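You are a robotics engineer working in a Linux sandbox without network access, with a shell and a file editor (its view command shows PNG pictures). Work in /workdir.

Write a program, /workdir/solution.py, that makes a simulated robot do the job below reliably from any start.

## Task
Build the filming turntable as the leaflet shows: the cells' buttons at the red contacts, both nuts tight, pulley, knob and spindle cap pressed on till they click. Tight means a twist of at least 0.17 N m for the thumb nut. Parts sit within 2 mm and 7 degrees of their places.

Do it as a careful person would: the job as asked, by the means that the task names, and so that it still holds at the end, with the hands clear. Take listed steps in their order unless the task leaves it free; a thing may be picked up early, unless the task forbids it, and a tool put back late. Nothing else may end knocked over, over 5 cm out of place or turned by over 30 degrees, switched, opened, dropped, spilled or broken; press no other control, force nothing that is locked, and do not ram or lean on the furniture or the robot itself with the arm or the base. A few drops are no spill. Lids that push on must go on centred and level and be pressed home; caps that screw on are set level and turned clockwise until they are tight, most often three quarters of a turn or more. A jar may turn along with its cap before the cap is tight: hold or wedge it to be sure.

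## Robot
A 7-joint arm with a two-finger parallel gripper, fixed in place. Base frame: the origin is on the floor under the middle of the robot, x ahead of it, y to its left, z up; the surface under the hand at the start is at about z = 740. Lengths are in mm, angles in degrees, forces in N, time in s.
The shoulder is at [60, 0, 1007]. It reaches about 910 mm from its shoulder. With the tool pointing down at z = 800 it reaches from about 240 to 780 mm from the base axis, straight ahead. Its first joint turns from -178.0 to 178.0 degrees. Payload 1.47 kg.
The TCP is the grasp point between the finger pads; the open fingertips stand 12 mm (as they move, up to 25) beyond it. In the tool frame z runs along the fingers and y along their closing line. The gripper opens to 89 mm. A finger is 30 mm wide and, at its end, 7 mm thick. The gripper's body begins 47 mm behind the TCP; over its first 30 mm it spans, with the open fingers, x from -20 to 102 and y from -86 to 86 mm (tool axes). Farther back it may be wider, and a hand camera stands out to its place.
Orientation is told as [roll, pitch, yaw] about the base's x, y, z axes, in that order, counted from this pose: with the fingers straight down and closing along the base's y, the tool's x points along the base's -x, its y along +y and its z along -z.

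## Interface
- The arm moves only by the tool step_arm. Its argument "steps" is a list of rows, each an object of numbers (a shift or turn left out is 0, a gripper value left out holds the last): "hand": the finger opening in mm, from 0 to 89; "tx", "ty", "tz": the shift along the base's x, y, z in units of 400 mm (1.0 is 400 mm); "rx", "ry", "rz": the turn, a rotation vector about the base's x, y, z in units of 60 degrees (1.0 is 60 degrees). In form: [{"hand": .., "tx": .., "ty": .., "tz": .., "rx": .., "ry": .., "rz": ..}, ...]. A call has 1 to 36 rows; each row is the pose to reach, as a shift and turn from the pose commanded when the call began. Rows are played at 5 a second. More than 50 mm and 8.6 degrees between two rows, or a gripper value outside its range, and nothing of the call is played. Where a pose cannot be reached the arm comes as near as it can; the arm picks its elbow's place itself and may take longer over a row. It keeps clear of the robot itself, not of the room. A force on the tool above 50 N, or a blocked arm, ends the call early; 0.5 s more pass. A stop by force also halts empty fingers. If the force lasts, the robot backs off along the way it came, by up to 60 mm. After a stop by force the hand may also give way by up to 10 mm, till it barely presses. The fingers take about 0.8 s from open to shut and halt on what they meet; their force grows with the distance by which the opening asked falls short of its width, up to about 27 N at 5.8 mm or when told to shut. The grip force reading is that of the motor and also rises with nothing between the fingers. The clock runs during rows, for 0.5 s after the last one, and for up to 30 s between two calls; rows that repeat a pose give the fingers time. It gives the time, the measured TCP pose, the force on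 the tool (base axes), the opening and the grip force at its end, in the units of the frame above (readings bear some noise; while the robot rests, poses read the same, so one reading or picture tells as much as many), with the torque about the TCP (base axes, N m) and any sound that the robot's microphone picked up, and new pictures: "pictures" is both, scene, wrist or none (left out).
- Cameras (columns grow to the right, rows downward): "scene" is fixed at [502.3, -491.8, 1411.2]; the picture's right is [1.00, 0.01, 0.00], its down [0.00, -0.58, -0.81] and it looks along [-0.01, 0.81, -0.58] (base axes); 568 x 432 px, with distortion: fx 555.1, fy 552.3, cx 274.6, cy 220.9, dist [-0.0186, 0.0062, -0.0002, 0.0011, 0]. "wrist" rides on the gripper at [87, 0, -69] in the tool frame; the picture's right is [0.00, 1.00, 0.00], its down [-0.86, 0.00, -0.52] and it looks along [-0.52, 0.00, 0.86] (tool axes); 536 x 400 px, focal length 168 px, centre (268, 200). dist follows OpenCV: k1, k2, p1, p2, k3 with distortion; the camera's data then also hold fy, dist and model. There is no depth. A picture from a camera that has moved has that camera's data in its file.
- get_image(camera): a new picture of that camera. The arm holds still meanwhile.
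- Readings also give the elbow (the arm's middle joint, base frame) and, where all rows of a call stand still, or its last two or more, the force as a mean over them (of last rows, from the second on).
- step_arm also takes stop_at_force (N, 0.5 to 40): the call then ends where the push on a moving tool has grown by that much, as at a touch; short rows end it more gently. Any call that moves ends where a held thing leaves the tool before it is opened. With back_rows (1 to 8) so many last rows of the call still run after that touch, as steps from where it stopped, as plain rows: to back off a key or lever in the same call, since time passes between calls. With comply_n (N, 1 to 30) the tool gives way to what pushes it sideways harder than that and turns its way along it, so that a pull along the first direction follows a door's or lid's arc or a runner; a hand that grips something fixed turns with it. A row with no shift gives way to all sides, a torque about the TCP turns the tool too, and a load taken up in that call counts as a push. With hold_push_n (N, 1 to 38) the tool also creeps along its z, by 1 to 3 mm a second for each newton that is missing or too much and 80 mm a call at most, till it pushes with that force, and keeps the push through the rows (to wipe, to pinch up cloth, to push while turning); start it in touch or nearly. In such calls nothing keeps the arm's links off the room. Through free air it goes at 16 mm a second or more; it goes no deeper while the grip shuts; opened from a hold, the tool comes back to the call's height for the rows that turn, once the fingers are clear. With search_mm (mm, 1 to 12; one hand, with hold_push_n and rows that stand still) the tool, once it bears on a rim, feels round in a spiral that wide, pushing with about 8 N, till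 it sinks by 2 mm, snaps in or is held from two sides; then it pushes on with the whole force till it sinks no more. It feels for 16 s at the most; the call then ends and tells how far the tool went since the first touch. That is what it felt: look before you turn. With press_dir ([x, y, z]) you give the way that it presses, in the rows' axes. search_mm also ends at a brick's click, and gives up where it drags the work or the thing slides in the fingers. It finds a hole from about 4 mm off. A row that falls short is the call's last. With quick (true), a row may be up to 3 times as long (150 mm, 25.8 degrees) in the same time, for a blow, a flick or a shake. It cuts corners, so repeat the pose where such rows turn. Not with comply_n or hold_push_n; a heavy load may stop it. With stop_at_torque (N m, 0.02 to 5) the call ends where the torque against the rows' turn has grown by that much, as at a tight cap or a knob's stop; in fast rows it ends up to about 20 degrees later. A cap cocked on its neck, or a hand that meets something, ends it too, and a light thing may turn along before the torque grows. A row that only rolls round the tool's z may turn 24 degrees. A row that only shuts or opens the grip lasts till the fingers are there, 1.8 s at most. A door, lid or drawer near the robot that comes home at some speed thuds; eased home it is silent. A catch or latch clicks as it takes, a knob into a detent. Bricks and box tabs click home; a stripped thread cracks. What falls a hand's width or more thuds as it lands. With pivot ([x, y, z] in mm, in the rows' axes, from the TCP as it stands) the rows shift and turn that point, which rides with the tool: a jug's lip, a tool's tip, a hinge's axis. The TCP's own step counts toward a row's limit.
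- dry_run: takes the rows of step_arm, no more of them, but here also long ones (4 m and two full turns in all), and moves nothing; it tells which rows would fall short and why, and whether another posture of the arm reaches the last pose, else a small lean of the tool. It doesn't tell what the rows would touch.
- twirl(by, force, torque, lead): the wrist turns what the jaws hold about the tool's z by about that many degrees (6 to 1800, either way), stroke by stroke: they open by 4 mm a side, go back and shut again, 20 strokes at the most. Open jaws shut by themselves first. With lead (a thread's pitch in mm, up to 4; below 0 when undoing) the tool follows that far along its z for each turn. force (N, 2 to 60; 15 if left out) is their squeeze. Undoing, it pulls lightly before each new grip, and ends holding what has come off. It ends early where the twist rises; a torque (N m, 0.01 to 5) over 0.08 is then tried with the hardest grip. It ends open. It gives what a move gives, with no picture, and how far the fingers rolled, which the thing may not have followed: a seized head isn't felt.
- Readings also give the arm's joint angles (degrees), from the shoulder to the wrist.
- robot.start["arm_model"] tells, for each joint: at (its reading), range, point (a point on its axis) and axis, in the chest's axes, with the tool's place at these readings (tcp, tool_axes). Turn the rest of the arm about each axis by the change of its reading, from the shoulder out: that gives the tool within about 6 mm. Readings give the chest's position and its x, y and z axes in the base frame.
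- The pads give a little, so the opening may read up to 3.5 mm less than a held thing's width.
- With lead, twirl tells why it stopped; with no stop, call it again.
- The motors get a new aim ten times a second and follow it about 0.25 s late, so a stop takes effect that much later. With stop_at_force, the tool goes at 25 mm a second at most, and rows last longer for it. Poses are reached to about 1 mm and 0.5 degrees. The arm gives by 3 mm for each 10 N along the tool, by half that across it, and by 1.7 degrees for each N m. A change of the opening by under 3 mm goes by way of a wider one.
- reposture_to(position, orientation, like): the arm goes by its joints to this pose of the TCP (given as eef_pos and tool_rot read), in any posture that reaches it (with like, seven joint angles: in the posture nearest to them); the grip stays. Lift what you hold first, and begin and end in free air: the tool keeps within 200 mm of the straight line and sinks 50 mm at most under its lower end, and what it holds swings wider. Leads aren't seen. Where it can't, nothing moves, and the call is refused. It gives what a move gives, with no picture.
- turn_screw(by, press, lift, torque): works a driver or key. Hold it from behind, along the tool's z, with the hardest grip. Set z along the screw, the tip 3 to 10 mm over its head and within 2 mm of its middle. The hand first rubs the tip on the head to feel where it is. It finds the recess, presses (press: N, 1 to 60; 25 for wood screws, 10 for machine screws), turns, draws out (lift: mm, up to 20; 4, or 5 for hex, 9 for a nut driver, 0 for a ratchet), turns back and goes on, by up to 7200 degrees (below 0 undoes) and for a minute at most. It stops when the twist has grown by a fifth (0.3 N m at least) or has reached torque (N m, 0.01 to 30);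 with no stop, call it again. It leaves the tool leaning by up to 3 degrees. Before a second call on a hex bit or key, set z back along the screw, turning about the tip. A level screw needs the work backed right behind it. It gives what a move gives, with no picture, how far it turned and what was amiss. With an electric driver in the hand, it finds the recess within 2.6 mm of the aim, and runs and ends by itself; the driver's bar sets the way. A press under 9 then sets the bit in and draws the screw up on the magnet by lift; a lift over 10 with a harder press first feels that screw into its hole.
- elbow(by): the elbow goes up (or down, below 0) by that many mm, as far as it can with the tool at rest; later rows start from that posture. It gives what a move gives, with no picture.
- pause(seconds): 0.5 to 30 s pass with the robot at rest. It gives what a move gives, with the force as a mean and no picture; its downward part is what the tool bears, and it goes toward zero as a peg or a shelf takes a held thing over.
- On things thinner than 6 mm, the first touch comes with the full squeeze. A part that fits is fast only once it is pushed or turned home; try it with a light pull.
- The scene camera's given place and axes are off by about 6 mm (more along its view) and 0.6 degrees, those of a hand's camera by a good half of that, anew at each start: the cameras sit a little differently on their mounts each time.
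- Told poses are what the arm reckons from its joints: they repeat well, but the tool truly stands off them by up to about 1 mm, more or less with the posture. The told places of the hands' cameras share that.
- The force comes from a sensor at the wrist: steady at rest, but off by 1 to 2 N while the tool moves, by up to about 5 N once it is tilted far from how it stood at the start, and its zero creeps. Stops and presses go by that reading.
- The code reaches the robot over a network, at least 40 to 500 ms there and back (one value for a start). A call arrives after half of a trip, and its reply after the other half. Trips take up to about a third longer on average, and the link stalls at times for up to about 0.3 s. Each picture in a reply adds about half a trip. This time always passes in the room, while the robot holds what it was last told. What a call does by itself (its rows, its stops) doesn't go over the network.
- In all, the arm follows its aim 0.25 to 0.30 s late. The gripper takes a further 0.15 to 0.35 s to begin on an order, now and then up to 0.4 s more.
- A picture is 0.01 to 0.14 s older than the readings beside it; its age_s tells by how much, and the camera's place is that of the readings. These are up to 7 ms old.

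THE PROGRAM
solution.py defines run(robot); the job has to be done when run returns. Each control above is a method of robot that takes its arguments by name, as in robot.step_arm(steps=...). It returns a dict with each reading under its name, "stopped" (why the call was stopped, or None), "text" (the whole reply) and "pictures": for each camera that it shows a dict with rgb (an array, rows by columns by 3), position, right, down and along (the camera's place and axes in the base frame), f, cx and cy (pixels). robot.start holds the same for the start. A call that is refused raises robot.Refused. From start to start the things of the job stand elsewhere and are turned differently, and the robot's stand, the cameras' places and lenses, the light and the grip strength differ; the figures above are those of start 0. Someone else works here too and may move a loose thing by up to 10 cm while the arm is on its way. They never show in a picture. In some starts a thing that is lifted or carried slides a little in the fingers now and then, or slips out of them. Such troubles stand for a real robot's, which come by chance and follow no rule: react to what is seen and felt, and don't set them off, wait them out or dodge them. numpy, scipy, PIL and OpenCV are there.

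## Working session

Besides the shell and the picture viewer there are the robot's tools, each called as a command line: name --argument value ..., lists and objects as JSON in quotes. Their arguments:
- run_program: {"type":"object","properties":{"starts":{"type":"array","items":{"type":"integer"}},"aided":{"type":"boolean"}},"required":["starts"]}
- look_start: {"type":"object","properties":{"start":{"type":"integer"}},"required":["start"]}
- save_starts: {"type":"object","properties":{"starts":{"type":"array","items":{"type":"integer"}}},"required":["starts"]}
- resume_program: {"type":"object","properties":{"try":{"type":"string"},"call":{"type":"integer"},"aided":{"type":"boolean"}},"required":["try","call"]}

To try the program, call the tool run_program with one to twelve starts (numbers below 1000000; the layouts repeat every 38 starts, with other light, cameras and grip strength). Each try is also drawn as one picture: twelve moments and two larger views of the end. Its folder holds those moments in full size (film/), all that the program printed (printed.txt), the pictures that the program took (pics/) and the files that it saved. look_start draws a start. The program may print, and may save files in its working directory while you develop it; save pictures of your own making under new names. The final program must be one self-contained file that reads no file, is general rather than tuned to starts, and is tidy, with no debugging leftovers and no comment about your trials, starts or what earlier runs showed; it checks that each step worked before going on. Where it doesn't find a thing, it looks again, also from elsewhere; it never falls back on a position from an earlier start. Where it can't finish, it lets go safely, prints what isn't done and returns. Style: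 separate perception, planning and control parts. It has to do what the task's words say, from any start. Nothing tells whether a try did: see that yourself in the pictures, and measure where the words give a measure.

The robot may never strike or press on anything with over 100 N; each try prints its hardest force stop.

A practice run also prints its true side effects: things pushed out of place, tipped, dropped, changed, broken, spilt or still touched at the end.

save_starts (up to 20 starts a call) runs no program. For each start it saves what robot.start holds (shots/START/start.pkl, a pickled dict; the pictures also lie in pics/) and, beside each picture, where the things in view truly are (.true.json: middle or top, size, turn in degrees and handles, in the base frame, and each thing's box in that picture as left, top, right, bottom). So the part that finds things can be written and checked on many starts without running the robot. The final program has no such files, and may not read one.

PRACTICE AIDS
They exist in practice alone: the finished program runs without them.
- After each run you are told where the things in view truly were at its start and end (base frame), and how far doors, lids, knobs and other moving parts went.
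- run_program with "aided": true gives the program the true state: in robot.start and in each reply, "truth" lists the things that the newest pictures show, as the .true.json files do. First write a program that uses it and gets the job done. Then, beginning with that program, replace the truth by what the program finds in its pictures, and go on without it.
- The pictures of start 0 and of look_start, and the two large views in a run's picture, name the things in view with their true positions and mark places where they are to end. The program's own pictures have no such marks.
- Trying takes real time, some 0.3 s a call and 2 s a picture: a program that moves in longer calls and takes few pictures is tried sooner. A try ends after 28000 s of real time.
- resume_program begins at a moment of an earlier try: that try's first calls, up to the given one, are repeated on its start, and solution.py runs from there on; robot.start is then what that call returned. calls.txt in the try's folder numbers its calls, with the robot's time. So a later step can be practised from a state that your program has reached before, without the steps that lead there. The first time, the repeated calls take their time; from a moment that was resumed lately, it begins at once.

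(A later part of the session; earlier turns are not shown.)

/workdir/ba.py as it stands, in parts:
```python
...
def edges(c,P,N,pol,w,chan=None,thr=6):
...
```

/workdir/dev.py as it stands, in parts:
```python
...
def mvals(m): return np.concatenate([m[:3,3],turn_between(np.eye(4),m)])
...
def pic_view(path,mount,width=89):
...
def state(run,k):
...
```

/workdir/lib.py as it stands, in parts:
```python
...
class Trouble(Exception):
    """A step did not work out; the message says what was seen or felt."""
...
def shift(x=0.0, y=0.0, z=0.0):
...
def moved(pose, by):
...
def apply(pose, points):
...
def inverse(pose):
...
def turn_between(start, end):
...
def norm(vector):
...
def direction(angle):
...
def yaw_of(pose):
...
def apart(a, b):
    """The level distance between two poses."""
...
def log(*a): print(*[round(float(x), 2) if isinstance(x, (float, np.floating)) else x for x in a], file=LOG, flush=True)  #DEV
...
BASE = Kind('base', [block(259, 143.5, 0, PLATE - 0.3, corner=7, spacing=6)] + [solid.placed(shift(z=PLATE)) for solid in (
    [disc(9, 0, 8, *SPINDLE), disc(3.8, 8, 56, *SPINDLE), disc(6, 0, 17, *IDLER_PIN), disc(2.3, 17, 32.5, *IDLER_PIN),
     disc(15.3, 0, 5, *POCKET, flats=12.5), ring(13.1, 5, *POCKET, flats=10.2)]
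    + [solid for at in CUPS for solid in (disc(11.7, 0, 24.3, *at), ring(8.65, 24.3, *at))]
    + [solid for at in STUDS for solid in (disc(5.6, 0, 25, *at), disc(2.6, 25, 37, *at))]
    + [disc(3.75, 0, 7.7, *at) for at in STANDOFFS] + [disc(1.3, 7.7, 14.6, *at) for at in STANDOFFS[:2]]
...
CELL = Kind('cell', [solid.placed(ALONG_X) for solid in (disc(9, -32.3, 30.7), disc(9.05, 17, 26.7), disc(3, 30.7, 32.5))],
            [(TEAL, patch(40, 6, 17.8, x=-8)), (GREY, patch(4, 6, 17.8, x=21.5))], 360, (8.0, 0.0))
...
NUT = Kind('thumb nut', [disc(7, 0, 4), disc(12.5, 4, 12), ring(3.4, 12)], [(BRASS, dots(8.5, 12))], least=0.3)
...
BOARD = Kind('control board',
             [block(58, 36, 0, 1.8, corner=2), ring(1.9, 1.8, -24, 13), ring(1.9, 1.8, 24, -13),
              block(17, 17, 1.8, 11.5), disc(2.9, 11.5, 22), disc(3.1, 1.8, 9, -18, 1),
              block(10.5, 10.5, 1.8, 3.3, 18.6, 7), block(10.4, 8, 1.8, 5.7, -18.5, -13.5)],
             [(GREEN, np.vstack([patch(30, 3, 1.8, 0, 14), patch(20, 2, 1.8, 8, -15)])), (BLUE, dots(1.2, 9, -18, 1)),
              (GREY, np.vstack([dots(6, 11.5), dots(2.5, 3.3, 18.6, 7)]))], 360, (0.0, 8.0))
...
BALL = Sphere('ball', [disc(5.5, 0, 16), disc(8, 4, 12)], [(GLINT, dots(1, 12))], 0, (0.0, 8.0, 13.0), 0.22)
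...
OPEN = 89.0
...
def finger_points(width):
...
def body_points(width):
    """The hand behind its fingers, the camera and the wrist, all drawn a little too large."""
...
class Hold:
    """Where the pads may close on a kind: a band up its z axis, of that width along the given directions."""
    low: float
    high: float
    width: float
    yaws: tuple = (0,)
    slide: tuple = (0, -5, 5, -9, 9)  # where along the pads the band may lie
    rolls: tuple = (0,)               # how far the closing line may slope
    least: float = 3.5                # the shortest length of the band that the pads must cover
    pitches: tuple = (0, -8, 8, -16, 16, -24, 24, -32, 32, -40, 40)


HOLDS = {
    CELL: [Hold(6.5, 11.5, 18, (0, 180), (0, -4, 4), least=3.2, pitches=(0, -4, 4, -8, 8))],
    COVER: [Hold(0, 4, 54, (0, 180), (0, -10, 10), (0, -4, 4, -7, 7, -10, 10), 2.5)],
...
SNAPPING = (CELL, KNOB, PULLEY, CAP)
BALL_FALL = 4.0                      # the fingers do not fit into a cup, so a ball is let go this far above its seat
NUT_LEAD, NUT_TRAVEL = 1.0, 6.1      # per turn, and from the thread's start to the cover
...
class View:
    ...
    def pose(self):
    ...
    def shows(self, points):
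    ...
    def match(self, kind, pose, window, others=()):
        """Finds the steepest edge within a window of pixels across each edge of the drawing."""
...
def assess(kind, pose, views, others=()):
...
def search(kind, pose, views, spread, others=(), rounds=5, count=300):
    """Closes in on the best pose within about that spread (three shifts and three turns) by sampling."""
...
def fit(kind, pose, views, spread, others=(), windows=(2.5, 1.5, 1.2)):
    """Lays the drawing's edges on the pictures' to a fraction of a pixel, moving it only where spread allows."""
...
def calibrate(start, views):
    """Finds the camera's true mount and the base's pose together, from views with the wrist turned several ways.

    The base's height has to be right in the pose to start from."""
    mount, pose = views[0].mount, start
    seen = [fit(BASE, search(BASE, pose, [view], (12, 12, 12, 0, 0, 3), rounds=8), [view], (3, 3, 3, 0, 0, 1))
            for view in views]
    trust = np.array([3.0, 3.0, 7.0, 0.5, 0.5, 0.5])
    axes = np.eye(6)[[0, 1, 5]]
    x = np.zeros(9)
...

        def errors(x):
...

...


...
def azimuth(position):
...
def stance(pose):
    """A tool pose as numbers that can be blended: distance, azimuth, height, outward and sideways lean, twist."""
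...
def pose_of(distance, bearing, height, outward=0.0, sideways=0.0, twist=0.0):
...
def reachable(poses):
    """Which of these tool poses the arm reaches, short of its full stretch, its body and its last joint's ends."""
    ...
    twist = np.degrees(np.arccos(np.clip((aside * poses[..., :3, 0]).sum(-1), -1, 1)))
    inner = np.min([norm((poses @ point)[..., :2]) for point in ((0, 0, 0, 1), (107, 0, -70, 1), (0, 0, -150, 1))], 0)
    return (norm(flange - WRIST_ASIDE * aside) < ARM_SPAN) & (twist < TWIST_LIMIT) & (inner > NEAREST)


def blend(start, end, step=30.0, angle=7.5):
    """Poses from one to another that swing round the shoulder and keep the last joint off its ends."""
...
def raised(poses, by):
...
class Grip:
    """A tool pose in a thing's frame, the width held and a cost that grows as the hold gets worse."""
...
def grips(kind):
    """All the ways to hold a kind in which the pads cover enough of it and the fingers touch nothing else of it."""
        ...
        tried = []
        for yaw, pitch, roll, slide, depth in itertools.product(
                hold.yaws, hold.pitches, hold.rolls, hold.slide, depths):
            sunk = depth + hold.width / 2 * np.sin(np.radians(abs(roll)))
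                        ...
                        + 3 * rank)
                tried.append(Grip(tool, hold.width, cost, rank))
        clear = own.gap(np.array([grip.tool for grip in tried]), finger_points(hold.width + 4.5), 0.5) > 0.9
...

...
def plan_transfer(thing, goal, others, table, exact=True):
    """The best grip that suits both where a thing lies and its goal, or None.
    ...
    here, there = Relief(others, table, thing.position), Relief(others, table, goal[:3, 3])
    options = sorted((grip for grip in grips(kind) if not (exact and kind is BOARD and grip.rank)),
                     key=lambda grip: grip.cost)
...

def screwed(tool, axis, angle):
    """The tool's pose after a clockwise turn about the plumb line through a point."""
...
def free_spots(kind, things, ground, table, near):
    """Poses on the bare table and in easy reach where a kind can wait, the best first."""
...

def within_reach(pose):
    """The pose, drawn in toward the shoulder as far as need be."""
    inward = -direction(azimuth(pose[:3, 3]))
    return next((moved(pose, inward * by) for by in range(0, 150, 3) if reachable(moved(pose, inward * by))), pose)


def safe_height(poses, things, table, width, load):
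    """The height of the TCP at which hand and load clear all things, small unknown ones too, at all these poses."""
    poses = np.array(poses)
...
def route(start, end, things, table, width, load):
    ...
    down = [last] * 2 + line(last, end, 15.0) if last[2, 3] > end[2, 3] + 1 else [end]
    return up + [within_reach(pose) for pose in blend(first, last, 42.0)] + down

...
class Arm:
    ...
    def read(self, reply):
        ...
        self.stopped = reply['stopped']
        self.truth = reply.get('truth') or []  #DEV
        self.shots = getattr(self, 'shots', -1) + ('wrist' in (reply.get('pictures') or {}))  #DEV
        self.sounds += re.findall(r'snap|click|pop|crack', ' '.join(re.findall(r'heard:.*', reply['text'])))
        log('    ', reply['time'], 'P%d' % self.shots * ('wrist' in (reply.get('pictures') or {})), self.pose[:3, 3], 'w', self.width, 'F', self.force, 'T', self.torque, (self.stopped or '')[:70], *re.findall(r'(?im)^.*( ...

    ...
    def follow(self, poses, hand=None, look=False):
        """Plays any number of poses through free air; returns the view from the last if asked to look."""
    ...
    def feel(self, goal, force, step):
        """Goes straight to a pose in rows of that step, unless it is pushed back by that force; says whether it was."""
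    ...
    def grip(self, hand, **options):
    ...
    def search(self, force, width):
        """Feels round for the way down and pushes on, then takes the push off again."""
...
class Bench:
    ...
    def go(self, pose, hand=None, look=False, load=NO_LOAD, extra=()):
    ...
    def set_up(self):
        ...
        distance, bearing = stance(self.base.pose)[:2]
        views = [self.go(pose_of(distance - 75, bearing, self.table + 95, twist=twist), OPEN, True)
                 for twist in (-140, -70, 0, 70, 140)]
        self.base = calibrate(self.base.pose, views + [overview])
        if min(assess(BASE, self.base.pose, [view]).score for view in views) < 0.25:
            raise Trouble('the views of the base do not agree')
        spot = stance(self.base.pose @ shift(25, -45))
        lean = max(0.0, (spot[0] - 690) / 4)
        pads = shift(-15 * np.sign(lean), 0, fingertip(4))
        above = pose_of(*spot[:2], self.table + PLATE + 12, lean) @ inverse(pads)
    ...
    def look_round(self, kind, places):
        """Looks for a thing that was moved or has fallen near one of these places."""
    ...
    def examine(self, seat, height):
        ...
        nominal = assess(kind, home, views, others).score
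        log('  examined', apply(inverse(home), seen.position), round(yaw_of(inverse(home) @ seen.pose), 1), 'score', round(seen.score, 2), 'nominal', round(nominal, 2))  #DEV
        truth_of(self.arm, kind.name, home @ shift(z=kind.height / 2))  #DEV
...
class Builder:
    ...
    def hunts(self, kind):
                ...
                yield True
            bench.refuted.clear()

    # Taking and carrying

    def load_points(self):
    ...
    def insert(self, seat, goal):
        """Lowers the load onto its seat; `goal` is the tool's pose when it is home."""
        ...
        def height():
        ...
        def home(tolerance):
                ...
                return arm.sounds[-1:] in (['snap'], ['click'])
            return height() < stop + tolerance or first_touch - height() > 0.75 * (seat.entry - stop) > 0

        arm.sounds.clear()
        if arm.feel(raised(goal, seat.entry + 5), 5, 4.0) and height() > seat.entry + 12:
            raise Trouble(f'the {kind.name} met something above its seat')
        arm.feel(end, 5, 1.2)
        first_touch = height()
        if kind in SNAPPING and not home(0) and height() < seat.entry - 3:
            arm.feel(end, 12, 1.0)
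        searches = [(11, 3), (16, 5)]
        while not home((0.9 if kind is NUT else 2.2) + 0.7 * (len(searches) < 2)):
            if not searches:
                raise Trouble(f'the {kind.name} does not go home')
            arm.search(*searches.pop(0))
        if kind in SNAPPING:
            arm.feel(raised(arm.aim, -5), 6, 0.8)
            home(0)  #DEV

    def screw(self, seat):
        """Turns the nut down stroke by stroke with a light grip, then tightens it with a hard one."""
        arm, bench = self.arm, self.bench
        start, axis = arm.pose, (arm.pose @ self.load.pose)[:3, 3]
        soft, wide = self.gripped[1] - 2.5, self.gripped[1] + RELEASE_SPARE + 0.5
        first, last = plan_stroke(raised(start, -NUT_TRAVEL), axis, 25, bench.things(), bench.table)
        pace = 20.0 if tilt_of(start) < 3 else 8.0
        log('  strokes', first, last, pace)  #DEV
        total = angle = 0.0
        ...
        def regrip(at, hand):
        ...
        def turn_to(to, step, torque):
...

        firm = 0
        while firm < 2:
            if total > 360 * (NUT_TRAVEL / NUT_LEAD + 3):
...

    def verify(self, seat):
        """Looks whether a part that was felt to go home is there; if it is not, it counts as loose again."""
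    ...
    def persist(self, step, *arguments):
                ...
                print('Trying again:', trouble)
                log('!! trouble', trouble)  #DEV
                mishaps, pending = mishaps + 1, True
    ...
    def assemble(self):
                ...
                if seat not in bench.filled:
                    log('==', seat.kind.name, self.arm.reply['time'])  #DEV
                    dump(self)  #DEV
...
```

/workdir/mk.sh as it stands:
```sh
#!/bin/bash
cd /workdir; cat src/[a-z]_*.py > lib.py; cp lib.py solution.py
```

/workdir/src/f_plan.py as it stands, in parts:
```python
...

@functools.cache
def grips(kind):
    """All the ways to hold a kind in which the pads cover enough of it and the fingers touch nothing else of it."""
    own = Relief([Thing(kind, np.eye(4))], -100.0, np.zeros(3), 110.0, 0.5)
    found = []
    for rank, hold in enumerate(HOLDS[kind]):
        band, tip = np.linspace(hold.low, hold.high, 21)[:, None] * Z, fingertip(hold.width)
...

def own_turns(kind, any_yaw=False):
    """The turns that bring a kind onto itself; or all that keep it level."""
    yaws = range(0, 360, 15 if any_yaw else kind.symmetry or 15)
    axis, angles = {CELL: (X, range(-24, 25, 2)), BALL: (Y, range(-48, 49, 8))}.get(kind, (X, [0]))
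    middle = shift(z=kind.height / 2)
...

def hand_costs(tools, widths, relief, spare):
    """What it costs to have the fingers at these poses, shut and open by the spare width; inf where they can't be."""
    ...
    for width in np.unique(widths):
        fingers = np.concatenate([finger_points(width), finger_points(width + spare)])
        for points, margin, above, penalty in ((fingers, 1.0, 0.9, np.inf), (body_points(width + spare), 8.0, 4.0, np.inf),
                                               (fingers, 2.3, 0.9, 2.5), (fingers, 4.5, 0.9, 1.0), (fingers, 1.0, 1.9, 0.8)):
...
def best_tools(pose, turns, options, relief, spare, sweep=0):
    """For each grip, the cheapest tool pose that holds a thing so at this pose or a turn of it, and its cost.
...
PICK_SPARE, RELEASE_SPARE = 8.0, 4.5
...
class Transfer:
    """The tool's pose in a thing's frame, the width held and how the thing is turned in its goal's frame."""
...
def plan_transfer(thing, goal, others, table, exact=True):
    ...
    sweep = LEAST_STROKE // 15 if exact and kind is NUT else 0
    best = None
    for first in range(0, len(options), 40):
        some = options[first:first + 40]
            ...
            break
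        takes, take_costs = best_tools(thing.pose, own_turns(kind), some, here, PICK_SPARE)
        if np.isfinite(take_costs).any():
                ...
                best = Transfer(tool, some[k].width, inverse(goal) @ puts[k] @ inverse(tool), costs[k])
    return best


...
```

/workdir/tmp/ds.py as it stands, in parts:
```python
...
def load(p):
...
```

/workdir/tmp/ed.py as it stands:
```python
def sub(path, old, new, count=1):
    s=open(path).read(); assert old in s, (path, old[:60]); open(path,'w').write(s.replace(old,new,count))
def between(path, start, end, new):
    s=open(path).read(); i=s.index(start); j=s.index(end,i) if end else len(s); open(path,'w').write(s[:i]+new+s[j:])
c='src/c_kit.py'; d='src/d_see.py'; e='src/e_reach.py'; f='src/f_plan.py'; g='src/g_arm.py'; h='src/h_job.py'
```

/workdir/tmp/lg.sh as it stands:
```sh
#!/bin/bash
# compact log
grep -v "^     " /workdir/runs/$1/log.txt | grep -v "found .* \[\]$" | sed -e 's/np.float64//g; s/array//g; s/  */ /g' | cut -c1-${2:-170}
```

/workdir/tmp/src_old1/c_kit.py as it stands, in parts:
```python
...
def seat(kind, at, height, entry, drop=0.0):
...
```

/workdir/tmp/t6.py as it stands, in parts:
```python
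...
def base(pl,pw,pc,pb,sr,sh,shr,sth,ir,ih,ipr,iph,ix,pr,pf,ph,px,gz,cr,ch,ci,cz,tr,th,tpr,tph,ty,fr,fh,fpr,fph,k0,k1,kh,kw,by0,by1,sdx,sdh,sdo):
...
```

```bash
cd /workdir && tmp/lg.sh 017_start8 | grep "==\|depth\|examined\|trouble\|move aside\|stage\|slide [1-9]\|draw" | sed -e 's/ depth / d/; s/ examined / ex/' | awk '/==/{printf "\n"} {printf "%s", $0}' | cut -c1-300; echo; tmp/lg.sh 017_start30 | grep -v "stroke \|found" | awk '/== cover/{f=1} f{print}' | head -50
```

```text
== cell 75.4 d[0.2 0.59 5.61] [] d[0.35 0.73 0.01] ['snap'] d[0.42 0.94 0.01] ['snap'] ex[-0.02 0.43 0.01] -0.3 score 0.8 nominal 0.81
== cell 154.7 d[-0.11 0.82 5.25] [] d[0.02 0.4 0.15] ['snap'] d[-0.05 0.47 0.15] ['snap'] ex[-0.1 0.48 -0.14] -1.2 score 0.8 nominal 0.81
== cover 203.0 d[-0.15 0.28 -0.1 ] [] ex[-0.09 -0.56 0.31] -0.4 score 0.94 nominal 0.93
== thumb nut 244.8 d[ 0.59 -0.01 5.59] [] ex[-0.08 -0.22 0.47] -0.0 score 0.72 nominal 0.71
== thumb nut 517.0 d[ 0.49 -0.74 5.91] [] ex[ 0.2 -0.14 -0.01] -0.0 score 0.76 nominal 0.75
== thrust bearing 801.7 d[ 0.03 -0.24 -0.3 ] [] ex[-0.68 0.17 -0.6 ] 0.0 score 0.86 nominal 0.81
== control board 843.4 move aside control board stage 15.51 [831.97 29.1 781.84 31.32 6.57 11.85] [319.41 507.55 739.4 ] [-20.63 -0. 37.16] 5.8 d[-0.15 0.64 -0.2 ] [] ex[-0.22 -0.78 -0.17] -0.2 score 0.75 nominal 0.64
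== motor 934.9 d[ 0.31 -0.38 -0.13] [] ex[ 0.01 -0.48 -0.73] -1.0 score 0.64 nominal 0.61
== knob 975.7 d[-0.14 0.6 -0.9 ] ['snap'] d[-0.14 0.6 -0.9 ] ['snap'] d[-0.22 0.1 -0.9 ] ['snap'] ex[-0.3 -0.12 0.01] -0.0 score 0.89 nominal 0.88
== pulley 1015.5 d[0.22 0.39 0.07] ['snap'] d[0.22 0.39 0.07] ['snap'] d[0.22 0.39 0.07] ['snap'] ex[-0.3 -0.3 1.38] 0.0 score 0.6 nominal 0.61
== drive wheel 1059.2 d[ 0.07 -0.29 -0.4 ] [] ex[-0.22 -0.19 -0.22] 0.0 score 0.87 nominal 0.86
== idler wheel 1101.0 slide 1.0 0 0.77 still [0.66] best 1.0 0 0.77 d[ 0.3 0.19 -1.1 ] [] ex[-0.2 -0.56 -0.7 ] -0.0 score 0.79 nominal 0.74
== ball 1144.1 slide 2.25 0 0.34 still [0.23] best 2.25 0 0.34 d[0.54 0.23 4.15] [] ex[ 0.12 -0.46 -0.08] 0.0 score 0.66 nominal 0.6
== ball 1185.0 slide 1.25 0 0.8 still [0.7] best 1.25 0 0.8 d[ 0.11 -0.08 4. ] [] ex[ 0.23 -0.13 -0.38] 0.0 score 0.6 nominal 0.54
== ball 1228.0 d[0.09 0.19 3.6 ] [] ex[ 0.22 -0.22 -0.25] 0.0 score 0.69 nominal 0.66
== ball 1269.0 d[ 0.06 -0.37 3.4 ] [] ex[ 0.48 -0.69 -0.43] -0.0 score 0.68 nominal 0.57
== platter 1310.3 d[-0.33 0.51 1.2 ] [] ex[-0.63 1.15 -2.55] 0.0 score 0.87 nominal 0.85
== spindle cap 1350.4 d[-0.38 0.66 1.91] [] d[-0.1 0.8 0.71] ['snap'] d[-0.1 0.66 0.61] ['snap'] ex[-0.32 -0.03 -0.5 ] 0.0 score 0.89 nominal 0.87
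== riser 1393.6 d[-0.2 0.87 0.3 ] [] ex[-0.17 -0.18 -0.48] -0.0 score 0.75 nominal 0.75

== cover 185.1
 seen cover [832.84 271.19 757.3 ] [0.59 0.54 0. ] 0.95 0
 draw {16: None, 24: None, 32: None, 40: (16.3), 48: (13.6), 56: (11.4), 64: (9.9)}
 seen cover [789.76 229.92 757.3 ] [3.18 2.44 0. ] 0.94 0
 plan 11.45 [765.13 17.26 779.76 13.83 -19.99 -65.08] [742.55 32.91 797.76 9.7 -22.29 -76.24] [-11.62 0.28 19.45] 54
 last look 0.96 0.94
 TRUTH cell cover [ 1.19 -0.17 -0.3 ] yaw 180 tilt 0
 gripped [-0.13 -0.09 0.97] width 54.0 54
 slide 0.0 0 0.93 still [0.93] best 1.25 0 0.94
 TRUTH cell cover [ 1.47 0.11 -0.61] yaw -179 tilt 0
 shows base [0.56 0.76] [-1.69 1.4 0. ]
 base [-0.05 0.08 0.02] 0.01 [ 0.66 0.76 -0.07]
 depth [-0.06 0.66 0.21] []
 base [ 0.15 -0. 0.27] -0.04 [0.65 0.64]
 examined [-0.83 -0.72 1.01] -0.2 score 0.94 nominal 0.93
 TRUTH cell cover [-2.18 0.37 -0.3 ] yaw 1 tilt 0
== thumb nut 252.1
 seen ball [611.59 221.8 740.3 ] [ 1.79 -3.25 0. ] 0.45 0
 seen thumb nut [632.34 168.47 740.3 ] [ 0.06 -0.76 0. ] 0.52 0
 plan 6.3 [600.84 16.39 770.22 16. -0.39 -1.39] [758.9 30.07 809.22 13.51 8.58 32.42] [-12.31 -0. 27.59] 25
 last look 0.93 0.9
 gripped [ 0.24 -0.12 0.27] width 24.0 25
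 slide 0.0 0 0.54 still [0.54] best 0.0 0 0.54
 shows base [0.7 0.9] [-0.12 1.11 0. ]
 base [-0.06 0.14 0.38] -0.0 [0.66 0.65 0.69]
 depth [-0.58 -0.17 6.19] []
 strokes -15 75 8.0
 base [ 0.23 -0.1 -0.18] -0.11 [0.63 0.64]
 examined [ 0.19 -0.21 -0.44] 0.0 score 0.51 nominal 0.51
== thumb nut 493.4
 seen thumb nut [694.39 85.43 740.3 ] [ 0.23 -0.95 0. ] 0.56 0
 plan 3.59 [642.81 7.7 768.9 7.94 1.02 7.3 ] [735.72 36.59 807.9 6.06 5.23 40.79] [-6.67 0. 27.94] 25
 last look 0.94 0.1
!! trouble the thumb nut is no longer where it was
 shows base [0.77 0.93] [ 0.04 -0.38 0. ]
 seen thumb nut [689.49 77.03 740.3 ] [-4.94 -8.44 0. ] -0.22 0
 not there [694.42 85.47 740.3 ]
 fixtures [('leaflet', ([630.68, 568.26, 740.3 ]), (0.82)), ('tray', ([782.84, 223.5 , 740.3 ]), (0.63))]
 seen thumb nut [782.07 53.87 740.3 ] [-0.02 -0.58 0. ] 0.48 0
 plan 3.57 [726.78 4.25 768.9 7.98 -0.59 -4.25] [735.72 36.59 807.9 6.06 5.23 40.79] [-6.67 0. 27.94] 25
 last look 0.93 0.86
 gripped [ 0.65 0.25 -0. ] width 24.8 25
 slide 0.0 0 0.32 still [0.32] best 0.0 0 0.32
 shows base [0.71 0.93] [-0.53 0.33 0. ]
 base [-0.23 -0.05 0.01] 0.02 [0.61 0.65 0.67]
 depth [-0.44 -0.44 5.8 ] []
 strokes -15 90 8.0
!! trouble the thumb nut does not get tight
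 shows base [0.8 0.93] [ 0.06 -0.9 0. ]
 fixtures [('leaflet', ([630.68, 568.26, 740.3 ]), (0.82)), ('tray', ([782.84, 223.5 , 740.3 ]), (0.63))]
```

```bash
cd /workdir && export OMP_NUM_THREADS=1 OPENBLAS_NUM_THREADS=1 && ./mk.sh && cat > tmp/c1.py <<'EOF'
import sys,re; sys.path.insert(0,'.')
from dev import *
def run_views(run,mount,upto=None):
    paths=sorted(glob.glob(f'runs/{run}/pics/*_wrist.png')); W={}
    for l in open(f'runs/{run}/log.txt'):
        m=re.match(r'\s+[\d.]+ P(\d+) .* w ([\d.]+)',l)
        if m: W[int(m[1])]=float(m[2])
    return {k:pic_view(p,mount,W.get(k,89)) for k,p in enumerate(paths[:upto])}
if __name__=='__main__':
  for run,upto in (('017_start0',36),('017_start21',30),('017_start8',30)):
    st,things,loose=state(run,0); V=run_views(run,st['mount'].copy(),upto); base=st['base']
    print(run,mvals(st['mount']))
    for k,v in V.items():
        if v.shows(apply(base,BASE.edges[::10,0])).mean()<.45 or norm(v.pose[:3,3]-base[:3,3])>260: continue
        p=fit(BASE,search(BASE,base,[v],(3,3,2,0,0,1),rounds=4),[v],(3,3,3,0,0,1))
        q=fit(BASE,p,[v],(3,3,3,1,1,1))
        print(k,stance(v.tool).round(0),'d',p[:3,3]-base[:3,3],round(turn_between(base,p)[2],2),'| 6dof',q[:3,3]-base[:3,3],turn_between(base,q),round(assess(BASE,base,[v]).score,2),round(assess(BASE,q,[v]).score,2))
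EOF
python tmp/c1.py
```

```text
017_start0 [-2.26 -1.81  4.48 -0.24  0.41 -0.61]
2 [ 529.   38.  835.   -0.   -0. -140.] d [ 0.06  0.03 -0.37] 0.04 | 6dof [-0.05 -0.06 -0.36] [-0.23  0.19  0.03] 0.67 0.67
3 [529.  37. 835.  -0.  -0. -70.] d [-0.07  0.41 -0.32] -0.02 | 6dof [-0.16  0.28 -0.15] [-0.22  0.21  0.  ] 0.69 0.71
4 [529.  37. 835.   0.   0.  -0.] d [ 0.15 -0.14  0.24] -0.02 | 6dof [ 0.05 -0.21  0.23] [-0.27  0.06 -0.  ] 0.73 0.75
5 [529.  37. 835.  -0.   1.  70.] d [-0.23  0.07  0.25] -0.04 | 6dof [-0.27 -0.02  0.29] [-0.21  0.16 -0.07] 0.6 0.64
6 [529.  37. 835.  -0.   0. 140.] d [-0.15 -0.24  0.23] 0.13 | 6dof [-0.24 -0.33  0.27] [-0.1   0.17  0.14] 0.58 0.61
14 [547.  32. 873.  25.  -0.  -0.] d [-0.25 -1.23 -0.86] -0.09 | 6dof [-0.26 -1.41 -0.33] [-0.53 -0.2  -0.12] 0.59 0.68
18 [552.  22. 823.   0.   0.  -4.] d [-2.03 -0.95  0.01] -0.02 | 6dof [-2.05 -0.99  0.  ] [-0.15  0.08  0.01] 0.2 0.55
21 [654.  31. 813.  -0.  -0. -86.] d [ 0.18 -1.83  0.35] -0.09 | 6dof [ 0.47 -2.08  0.47] [-0.11 -0.22 -0.04] 0.27 0.4
22 [657.  36. 829.   0.   0. -95.] d [ 1.08 -1.57  0.5 ] -0.18 | 6dof [ 1.15 -1.62  0.55] [-0.13  0.   -0.13] 0.4 0.62
23 [568.  34. 829.   0.  -0.  -4.] d [-0.15 -0.79  0.24] -0.04 | 6dof [-0.18 -0.78  0.29] [-0.17 -0.03 -0.02] 0.57 0.62
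29 [628.  36. 829.  -0.  -0. -95.] d [ 0.82 -1.17  0.42] -0.09 | 6dof [ 0.83 -1.26  0.47] [-0.12  0.14 -0.05] 0.52 0.52
30 [538.  34. 829.   0.  -0.  -4.] d [-0.31 -0.5   0.13] -0.04 | 6dof [-0.37 -0.56  0.23] [-0.22  0.07 -0.02] 0.53 0.57
017_start21 [ 3.25  0.7   1.75  0.02 -0.21  0.04]
2 [ 581.   54.  835.   -0.   -0. -140.] d [ 0.14  0.02 -0.17] -0.08 | 6dof [ 0.13 -0.05 -0.21] [-0.13 -0.04 -0.12] 0.63 0.64
3 [581.  53. 835.  -0.  -0. -70.] d [-0.04  0.01 -0.14] -0.06 | 6dof [-0.1  -0.02 -0.1 ] [-0.1   0.12 -0.06] 0.7 0.69
4 [581.  54. 835.   0.  -0.  -0.] d [-0.07  0.06  0.13] 0.04 | 6dof [-0.12  0.03  0.15] [-0.17  0.13  0.03] 0.68 0.76
5 [581.  53. 835.   0.  -0.  70.] d [ 0.13 -0.01  0.02] 0.03 | 6dof [ 0.07 -0.08  0.02] [-0.29  0.18 -0.02] 0.71 0.74
6 [581.  53. 835.  -1.  -0. 140.] d [-0.05  0.07 -0.04] -0.0 | 6dof [-0.09  0.01 -0.03] [-0.12  0.02 -0.04] 0.68 0.71
14 [597.  48. 873.  25.  -0.  -0.] d [-0.02  0.26  0.28] 0.05 | 6dof [-0.04  0.2   0.37] [-0.18  0.08  0.05] 0.62 0.66
18 [554.  37. 823.   0.   0.  -3.] d [ 0.82 -0.14 -0.17] -0.03 | 6dof [ 0.56  0.07 -0.22] [0.09 0.16 0.01] 0.6 0.69
23 [571.  49. 871.  -0.  -0.   5.] d [-0.09 -0.25  0.08] 0.17 | 6dof [-0.13 -0.34  0.15] [-0.3   0.09  0.16] 0.73 0.69
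24 [570.  58. 871.   0.   0.  -4.] d [-0.45 -0.51 -0.02] 0.2 | 6dof [-0.49 -0.55  0.07] [-0.08  0.19  0.19] 0.66 0.74
017_start8 [ 1.5  -0.52 -0.71 -0.08 -0.45  0.46]
2 [ 631.   53.  835.    0.   -1. -140.] d [ 0.12 -0.09  0.12] 0.13 | 6dof [ 0.13 -0.04  0.1 ] [-0.16 -0.32 -0.07] 0.66 0.69
3 [631.  53. 835.   0.  -0. -70.] d [-0.13  0.13 -0.38] -0.01 | 6dof [-0.11  0.1  -0.34] [-0.06 -0.08 -0.03] 0.73 0.74
4 [631.  53. 835.   1.   0.   0.] d [0.07 0.1  0.33] -0.05 | 6dof [0.06 0.09 0.33] [-0.02  0.02 -0.05] 0.7 0.72
5 [631.  53. 835.   0.   0.  70.] d [-0.   -0.03  0.05] 0.01 | 6dof [ 0.06 -0.13  0.02] [-0.29  0.03 -0.05] 0.64 0.68
6 [632.  53. 835.  -0.  -0. 140.] d [ 0.09  0.05 -0.34] 0.1 | 6dof [ 0.06 -0.06 -0.25] [-0.38  0.03  0.03] 0.61 0.63
14 [650.  48. 872.  25.  -0.  -0.] d [-0.89  0.61  0.16] 0.05 | 6dof [-0.9   0.64 -0.02] [0.11 0.13 0.07] 0.58 0.68
22 [711.  50. 828.   0.  -0. -63.] d [ 0.09  0.4  -0.45] -0.21 | 6dof [ 0.27  0.37 -0.3 ] [-0.04 -0.22 -0.19] 0.51 0.53
23 [666.  50. 828.   0.  -0.  -3.] d [0.1  0.12 0.01] -0.11 | 6dof [0.09 0.11 0.1 ] [-0.13 -0.07 -0.09] 0.62 0.64
29 [681.  50. 828.  -0.  -0. -64.] d [ 0.05  0.13 -0.21] -0.11 | 6dof [ 0.12  0.1  -0.15] [ 0.   -0.16 -0.14] 0.47 0.54
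```

```bash
cd /workdir && export OMP_NUM_THREADS=1 OPENBLAS_NUM_THREADS=1 && cat > tmp/c2.py <<'EOF'
import sys,re; sys.path.insert(0,'.')
from tmp.c1 import *
for s in map(int,sys.argv[1:]):
    run=f'017_start{s}'
    st,things,loose=state(run,0); m=st['mount'].copy(); V=run_views(run,m,32); base=st['base']
    good=[k for k in range(7,17) if V[k].shows(apply(base,BASE.edges[::10,0])).mean()>.6 and norm(V[k].pose[:3,3]-base[:3,3])<330]
    for use in ([2,3,4,5,6,1],[2,3,4,5,6,1]+good):
        m[:]=st['mount']; b=calibrate(base,[V[k] for k in use]).pose
        out=[]
        for k,v in V.items():
            if k<17 or v.shows(apply(b,BASE.edges[::10,0])).mean()<.35 or norm(v.pose[:3,3]-b[:3,3])>260: continue
            p=fit(BASE,search(BASE,b,[v],(3,3,0,0,0,1),rounds=4),[v],(3,3,0,0,0,1))
            out.append('%d:(%.1f %.1f %.2f)'%(k,*(p[:2,3]-b[:2,3]),turn_between(b,p)[2]))
        print(s,use[6:],mvals(m),b[:2,3],round(yaw_of(b),2),' '.join(out),flush=True)
EOF
python tmp/c2.py 0 21 30 > tmp/a.txt & python tmp/c2.py 8 9 22 > tmp/b.txt; wait; cat tmp/a.txt tmp/b.txt
```

```text
0 [] [-2.24 -1.81  4.49 -0.24  0.4  -0.6 ] [538.8  367.59] -54.8 18:(-2.0 -0.9 -0.02) 21:(-0.1 -1.8 -0.06) 22:(0.8 -1.5 -0.22) 23:(-0.2 -0.7 -0.06) 28:(-0.2 -1.5 -0.30) 29:(0.7 -1.0 -0.09) 30:(-0.3 -0.5 -0.04)
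0 [13, 14, 15] [-0.76 -1.68  4.59 -0.17 -0.1   0.19] [539.47 366.61] -55.74 18:(-0.1 0.5 0.00) 21:(-0.2 0.5 -0.04) 22:(-0.1 0.4 -0.23) 23:(-0.1 0.0 -0.03) 28:(-0.3 0.5 -0.25) 29:(0.0 0.4 -0.08) 30:(0.0 -0.1 -0.02)
21 [] [ 3.24  0.72  1.76  0.02 -0.2   0.04] [449.77 525.54] 135.76 18:(0.9 -0.3 -0.05) 21:(-0.1 -0.4 -0.14) 22:(-0.1 -1.1 0.17) 23:(-0.1 -0.2 0.16) 24:(-0.4 -0.5 0.19) 27:(-0.0 -1.0 0.18) 29:(0.0 -1.2 0.03) 30:(-0.0 -0.4 0.19) 31:(-0.1 -0.7 0.20)
21 [9, 13, 14, 15] [ 3.02  0.96  1.76  0.11 -0.13 -0.12] [449.58 525.66] 135.95 18:(0.4 -0.5 -0.06) 21:(0.2 -0.4 -0.19) 22:(0.0 -0.8 0.14) 23:(-0.2 -0.2 0.15) 24:(-0.4 -0.3 0.17) 27:(0.1 -0.7 0.15) 29:(0.3 -1.0 0.02) 30:(-0.0 -0.2 0.16) 31:(0.1 -0.4 0.16)
30 [] [-5.69  1.78 -1.22 -0.34 -0.15  0.13] [604.27 430.32] -42.49 18:(0.3 0.7 0.06) 21:(-0.7 0.7 0.04) 22:(-0.7 0.6 -0.02) 23:(0.0 0.3 -0.00) 29:(-0.4 0.9 0.01) 30:(0.0 0.2 0.02)
30 [13, 14, 15] [-6.08  1.72 -1.19 -0.37 -0.   -0.11] [603.99 430.57] -42.21 18:(-0.4 0.2 0.03) 21:(-0.3 0.8 -0.42) 22:(-0.5 0.1 -0.03) 23:(0.2 0.0 -0.00) 29:(-0.2 0.5 -0.00) 30:(0.1 -0.0 0.01)
8 [] [ 1.5  -0.53 -0.72 -0.08 -0.45  0.47] [490.33 562.08] -43.85 21:(0.0 0.7 -0.12) 22:(0.4 0.3 -0.21) 23:(0.1 0.1 -0.11) 28:(-0.1 0.7 -0.24) 29:(0.1 0.1 -0.12) 30:(-0.0 -0.3 -0.05)
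8 [13, 14, 15] [ 0.85 -0.21 -0.79  0.04 -0.22  0.28] [489.98 562.33] -43.58 21:(0.3 0.0 -0.13) 22:(0.6 -0.1 -0.22) 23:(0.2 -0.2 -0.12) 28:(0.1 0.1 -0.28) 29:(0.3 -0.3 -0.12) 30:(0.0 -0.5 -0.04)
9 [] [ 2.49 -1.11  2.09 -0.01 -0.04  0.56] [537.8  483.55] -47.91 23:(0.6 0.7 0.01) 24:(0.3 0.1 0.04) 25:(0.1 -0.2 0.09) 30:(-0.3 0.9 0.11) 31:(-0.1 1.0 -0.13)
9 [13, 14, 15] [ 2.   -0.99  2.12  0.04  0.14  0.26] [537.47 483.91] -47.57 23:(0.1 -0.1 0.02) 24:(0.1 -0.1 0.05) 25:(0.3 -0.0 0.10) 30:(-0.1 0.1 0.12) 31:(0.2 0.4 -0.14)
22 [] [ 3.46  1.28 -2.63  0.08  0.13 -0.05] [411.16 483.85] -47.3 21:(-0.1 0.1 0.09) 22:(0.0 -0.0 -0.00) 23:(0.2 0.0 -0.05) 28:(-0.1 0.1 -0.11) 29:(0.1 0.2 -0.07) 30:(0.0 -0.1 -0.01)
22 [14, 15] [ 3.66  1.14 -2.53  0.04  0.06  0.08] [411.27 483.69] -47.45 21:(-0.0 0.4 0.11) 22:(-0.1 0.2 0.02) 23:(0.3 0.1 -0.05) 28:(-0.1 0.4 -0.13) 29:(0.0 0.4 -0.06) 30:(0.1 0.0 -0.01)
```

```bash
cd /workdir && cp -r src tmp/src_old3 && cat > tmp/p1.py <<'EOF'
exec(open('tmp/ed.py').read())
sub(g,"'w', self.width, 'F'","'w', self.width, reply['grip_force'], 'F'")
# reach
sub(e,"for point in ((0, 0, 0, 1), (107, 0, -70, 1), (0, 0, -150, 1))], 0)","for point in ((0, 0, 0, 1), (107, 0, -70, 1), (0, 0, -250, 1))], 0)")
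between(f,'def within_reach','def safe_height','''def within_reach(pose):
    """The pose, drawn toward the shoulder or pushed away from it as far as need be."""
    inward = -direction(azimuth(pose[:3, 3]))
    tries = (moved(pose, inward * by * way) for by in range(0, 150, 3) for way in (1, -1))
    return next((each for each in tries if reachable(each)), pose)


''')
sub(f,"blend(first, last, 42.0)]","blend(first, last, 24.0 if len(load) else 42.0)]")
# calibration
between(h,"        views = [self.go(pose_of(distance - 75","        spot = stance",'''        views = [self.go(pose_of(distance - 75, bearing, self.table + 95, twist=twist), OPEN, True)
                 for twist in (-140, -70, 0, 70, 140)]
        views += [self.go(within_reach(pose_of(distance - 50, bearing + np.degrees(aside / distance), self.table + 130, 20)),
                          OPEN, True) for aside in (150, -150)]
        self.base = calibrate(self.base.pose, views + [overview])
        if min(assess(BASE, self.base.pose, [view]).score for view in views) < 0.25:
            raise Trouble('the views of the base do not agree')
''')
sub(d,"from views with the wrist turned several ways.","from views at several places and turns of the wrist.")
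# off-centre grips of the cell
sub(c,"    pitches: tuple = (0, -8, 8, -16, 16, -24, 24, -32, 32, -40, 40)\n","    pitches: tuple = (0, -8, 8, -16, 16, -24, 24, -32, 32, -40, 40)\n    along: tuple = (0,)               # where along its x axis the band may stand\n")
sub(c,"least=3.2, pitches=(0, -4, 4, -8, 8))],","least=3.2, pitches=(0, -4, 4, -8, 8)),\n           Hold(6.5, 11.5, 18, (0, 180), (0, -9, 9), least=3.2, pitches=(0, -8, 8, 20), along=(0, -12, 12, -20, 20))],")
sub(f,"""        for yaw, pitch, roll, slide, depth in itertools.product(
                hold.yaws, hold.pitches, hold.rolls, hold.slide, depths):""","""        for along, yaw, pitch, roll, slide, depth in itertools.product(
                hold.along, hold.yaws, hold.pitches, hold.rolls, hold.slide, depths):""")
sub(f,"tried.append(Grip(tool, hold.width, cost, rank))","tried.append(Grip(shift(along) @ tool, hold.width, cost + abs(along) / 10, rank))")
sub(f,"if not (exact and kind is BOARD and grip.rank)","if not (exact and kind in (BOARD, CELL) and grip.rank)")
# insertion
between(h,"        arm.sounds.clear()\n        if arm.feel(raised(goal, seat.entry + 5)","    def screw",'''        arm.sounds.clear()
        if arm.feel(raised(goal, seat.entry + 5), 5, 4.0) and height() > seat.entry + 12:
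            raise Trouble(f'the {kind.name} met something above its seat')
        arm.feel(end, 5, 1.2)
        first_touch = height()
        for peck in PECKS.get(kind, []):
            if height() > 0.65 * seat.entry:
                log('  peck', peck, height())  #DEV
                aside = self.bench.base.pose[:3, :3] @ peck
                arm.follow([raised(arm.aim, 2), moved(raised(goal, seat.entry + 2), aside)])
                arm.feel(moved(end, aside), 5, 1.2)
        for search in [(11, 3), (16, 5)] * (kind is not BOARD) + [None]:
            if kind in SNAPPING and not home(0) and height() < seat.entry - 3:
                arm.feel(raised(arm.aim, -7 - max(height(), 0)), 13, 1.0)
            if home((0.9 if kind is NUT else 2.2) + 0.7 * (search != (11, 3))):
                break
            if not search or apart(arm.pose, goal) > 5:
                raise Trouble(f'the {kind.name} does not go home')
            arm.search(*search)
        if kind in SNAPPING:
            arm.feel(raised(arm.aim, -5), 6, 0.8)
            home(0)  #DEV

''')
sub(h,"return height() < stop + tolerance or first_touch - height() > 0.75 * (seat.entry - stop) > 0",
      "sunk = min(first_touch, seat.entry + 1) - height()\n            return height() < stop + tolerance or sunk > 0.75 * (seat.entry - stop) > 0")
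sub(c,"BALL_FALL = 4.0 ","""# Long parts would swing in the fingers while they feel for their seats, so they try these shifts one by one.
PECKS = {CELL: [X * by for by in (1.3, -1.3, 2.6, -2.6)],
         BOARD: [direction(60.0 * k + turned) * by for by, turned in ((1.0, 0), (1.8, 30)) for k in range(6)]}
BALL_FALL = 4.0 """)
between(h,"        firm = 0\n        while firm < 2:","    def verify",'''        turns, tight = NUT_TRAVEL / NUT_LEAD, False
        while not tight and total < 360 * (turns + 3):
            late = total > 360 * (turns - 1.5)
            total, angle = turn_to(last, min(pace, 12.0) if late else pace, 0.12)
            if arm.stopped:
                for torque in (0.33, 0.28, 0.2):
                    angle = regrip(min(angle, last - 52), 0)
                    total, angle = turn_to(angle + 52, 1.5, torque)
                tight = bool(arm.stopped)
            if not tight:
                angle = regrip(first, 0 if late else soft)
        if not tight:
            if not arm.feel(raised(arm.aim, 5), 5, 1.0):
                raise Trouble('the thumb nut does not take its thread')
            arm.follow([raised(arm.aim, -1)])
            print('A thumb nut is on its thread, but it was not felt to be tight.')
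            log('!! not felt tight')  #DEV
        if total < 360 * (turns - 2.5):
            log('!! tight early', total)  #DEV
            print('A thumb nut got tight sooner than expected.')

''')
EOF
python tmp/p1.py && ./mk.sh && export OMP_NUM_THREADS=1 OPENBLAS_NUM_THREADS=1 && cat > tmp/t11.py <<'EOF'
import sys; sys.path.insert(0,'.')
from dev import *
st,things,loose=state('017_start9',1)
cell=[t for t in loose if t.kind is CELL][0]; print(cell.position)
others=[t for t in things if t is not cell]
t=time.time(); print(len(grips(CELL)),time.time()-t)
spots=free_spots(CELL,things,st['ground'],st['table'],cell.position)
t=time.time();p=plan_transfer(cell,spots[0],others,st['table'],False); print(p and (p.cost,inverse(p.tool)[:3,3],stance(cell.pose@p.tool)),time.time()-t)
EOF
python tmp/t11.py; python - <<'EOF'
import pickle
s=pickle.load(open('/workdir/shots/0/start.pkl','rb'))
for j in s['arm_model']['joints'] if 'joints' in s['arm_model'] else s['arm_model']: print(j)
print({k:v for k,v in s['arm_model'].items() if k!='joints'})
EOF
```

```text
[739.9  224.48 748.  ]
900 0.16106414794921875
(np.float64(11.438242385175025), array([30.39,  1.57, 28.54]), array([698.52,  19.88, 780.27,   4.23,  12.06, -57.63])) 32.349525690078735
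at
range
point
axis
slides
tcp
tool_axes
{'at': [23.05, 1.53, 7.18, 112.17, -0.21, 66.36, -149.69], 'range': [[-175.0, 175.0], [-116.0, 118.0], [-175.0, 175.0], [-3.0, 181.0], [-175.0, 175.0], [-95.0, 178.0], [-175.0, 175.0]], 'point': [[60.0, 0.0, 0.0], [60.0, 0.0, 0.0], [67.2, 3.1, 292.9], [112.5, 29.5, 291.5], [410.3, 203.2, 224.9], [410.3, 203.2, 224.9], [475.9, 241.6, 127.9]], 'axis': [[0.0, 0.0, 1.0], [-0.3915, 0.9202, 0.0], [0.0245, 0.0104, 0.9996], [-0.5034, 0.864, 0.0033], [0.7906, 0.4622, -0.4017], [-0.5047, 0.8633, 0.0], [-0.0006, -0.0004, -1.0]], 'slides': [False, False, False, False, False, False, False], 'tcp': [475.8, 241.5, -21.9], 'tool_axes': [[-1.0, -0.0001, 0.0006], [-0.0001, 1.0, -0.0004], [-0.0006, -0.0004, -1.0]]}
```

```bash
cd /workdir && cat > tmp/p2.py <<'EOF'
exec(open('tmp/ed.py').read())
between(f,"        takes, take_costs = best_tools(thing.pose","    return best\n",'''        takes, costs = best_tools(thing.pose, own_turns(kind), some, here, PICK_SPARE)
        for grip, take, cost in zip(some, takes, costs + [grip.cost for grip in some]):
            if cost < (best.cost if best else np.inf):
                (put,), (more,) = best_tools(goal, put_turns, [grip], there, RELEASE_SPARE, sweep)
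                if cost + more < (best.cost if best else np.inf):
                    tool = inverse(thing.pose) @ take
                    best = Transfer(tool, grip.width, inverse(goal) @ put @ inverse(tool), cost + more)
''')
sub(f,"    best = None\n    for first in range(0, len(options), 40):","    best, put_turns = None, own_turns(kind, not exact)\n    for first in range(0, len(options), 40):")
sub(f,"def own_turns(kind, any_yaw=False):","@functools.cache\ndef own_turns(kind, any_yaw=False):")
sub(f,"{CELL: (X, range(-24, 25, 2)), BALL","{CELL: (X, range(-24, 25, 8 if any_yaw else 2)), BALL")
sub(f,"def hand_costs(tools, widths, relief, spare):","""@functools.cache
def hand_points(width, spare):
    return np.concatenate([finger_points(width), finger_points(width + spare)]), body_points(width + spare)


def hand_costs(tools, widths, relief, spare):""")
sub(f,"        fingers = np.concatenate([finger_points(width), finger_points(width + spare)])\n","        fingers, body = hand_points(width, spare)\n")
sub(f,"(body_points(width + spare), 8.0, 4.0, np.inf)","(body, 8.0, 4.0, np.inf)")
EOF
python tmp/p2.py && ./mk.sh && export OMP_NUM_THREADS=1 OPENBLAS_NUM_THREADS=1 && python tmp/t11.py && sed -n '/^def plan_transfer/,/^def plan_put/p' src/f_plan.py && (time python tmp/t10.py 9 21 | tail -12)
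```

```text
[739.9  224.48 748.  ]
900 0.22286772727966309
(np.float64(11.438242385175025), array([30.39,  1.57, 28.54]), array([698.52,  19.88, 780.27,   4.23,  12.06, -57.63])) 2.098228931427002
def plan_transfer(thing, goal, others, table, exact=True):
    """The best grip that suits both where a thing lies and its goal, or None.

    An exact transfer ends at a seat; any other leaves the thing level, turned any way."""
    kind = thing.kind
    here, there = Relief(others, table, thing.position), Relief(others, table, goal[:3, 3])
    options = sorted((grip for grip in grips(kind) if not (exact and kind in (BOARD, CELL) and grip.rank)),
                     key=lambda grip: grip.cost)
    sweep = LEAST_STROKE // 15 if exact and kind is NUT else 0
    best, put_turns = None, own_turns(kind, not exact)
    for first in range(0, len(options), 40):
        some = options[first:first + 40]
        if best and best.cost < some[0].cost + 1:
            break
        takes, costs = best_tools(thing.pose, own_turns(kind), some, here, PICK_SPARE)
        for grip, take, cost in zip(some, takes, costs + [grip.cost for grip in some]):
            if cost < (best.cost if best else np.inf):
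                (put,), (more,) = best_tools(goal, put_turns, [grip], there, RELEASE_SPARE, sweep)
                if cost + more < (best.cost if best else np.inf):
                    tool = inverse(thing.pose) @ take
                    best = Transfer(tool, grip.width, inverse(goal) @ put @ inverse(tool), cost + more)
    return best


def plan_put(load, width, spots, things, table):
9 <draw 64 lean 31 [13, 13, 10, 7, 7, 4, 3]> | <control board aside 12.5 lean 24 w5> | <platter aside 10.1 lean 23 w34> 27s
21 cover 8/7/7 | <motor aside 9.5 lean 16 w24> | <drive wheel aside 9.9 lean 23 w24> 32s
real	1m1.166s
user	0m58.092s
sys	0m2.746s
```

```bash
cd /workdir && python - <<'EOF'
exec(open('tmp/ed.py').read())
sub(h,"            bench.refuted.clear()\n            bench.look_round(kind, np.linspace(here, there, 1 + int(norm((there - here)[:2]) / 110 + 0.5)))\n",
"            bench.refuted.clear()\n            bench.look_round(kind, np.linspace(here, there, 1 + int(norm((there - here)[:2]) / 110 + 0.5)))\n            log('  LOST', kind.name, 'from', there, 'at', here, 'call', self.arm.calls, [(t['centre'], t['tilt']) for t in self.arm.truth if kind.name.split()[-1] in t['name']])  #DEV\n")
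sub(g,"        self.truth = reply.get('truth') or []  #DEV\n","        self.truth = reply.get('truth') or []  #DEV\n        self.calls = getattr(self, 'calls', -1) + 1  #DEV\n")
sub(h,"log('==', seat.kind.name, self.arm.reply['time'])","log('==', seat.kind.name, self.arm.reply['time'], 'call', self.arm.calls)")
sub(h,"log('!! trouble', trouble)","log('!! trouble', trouble, 'call', self.arm.calls)")
EOF
./mk.sh; python -c "import lib"
```

```text
(no output)
```

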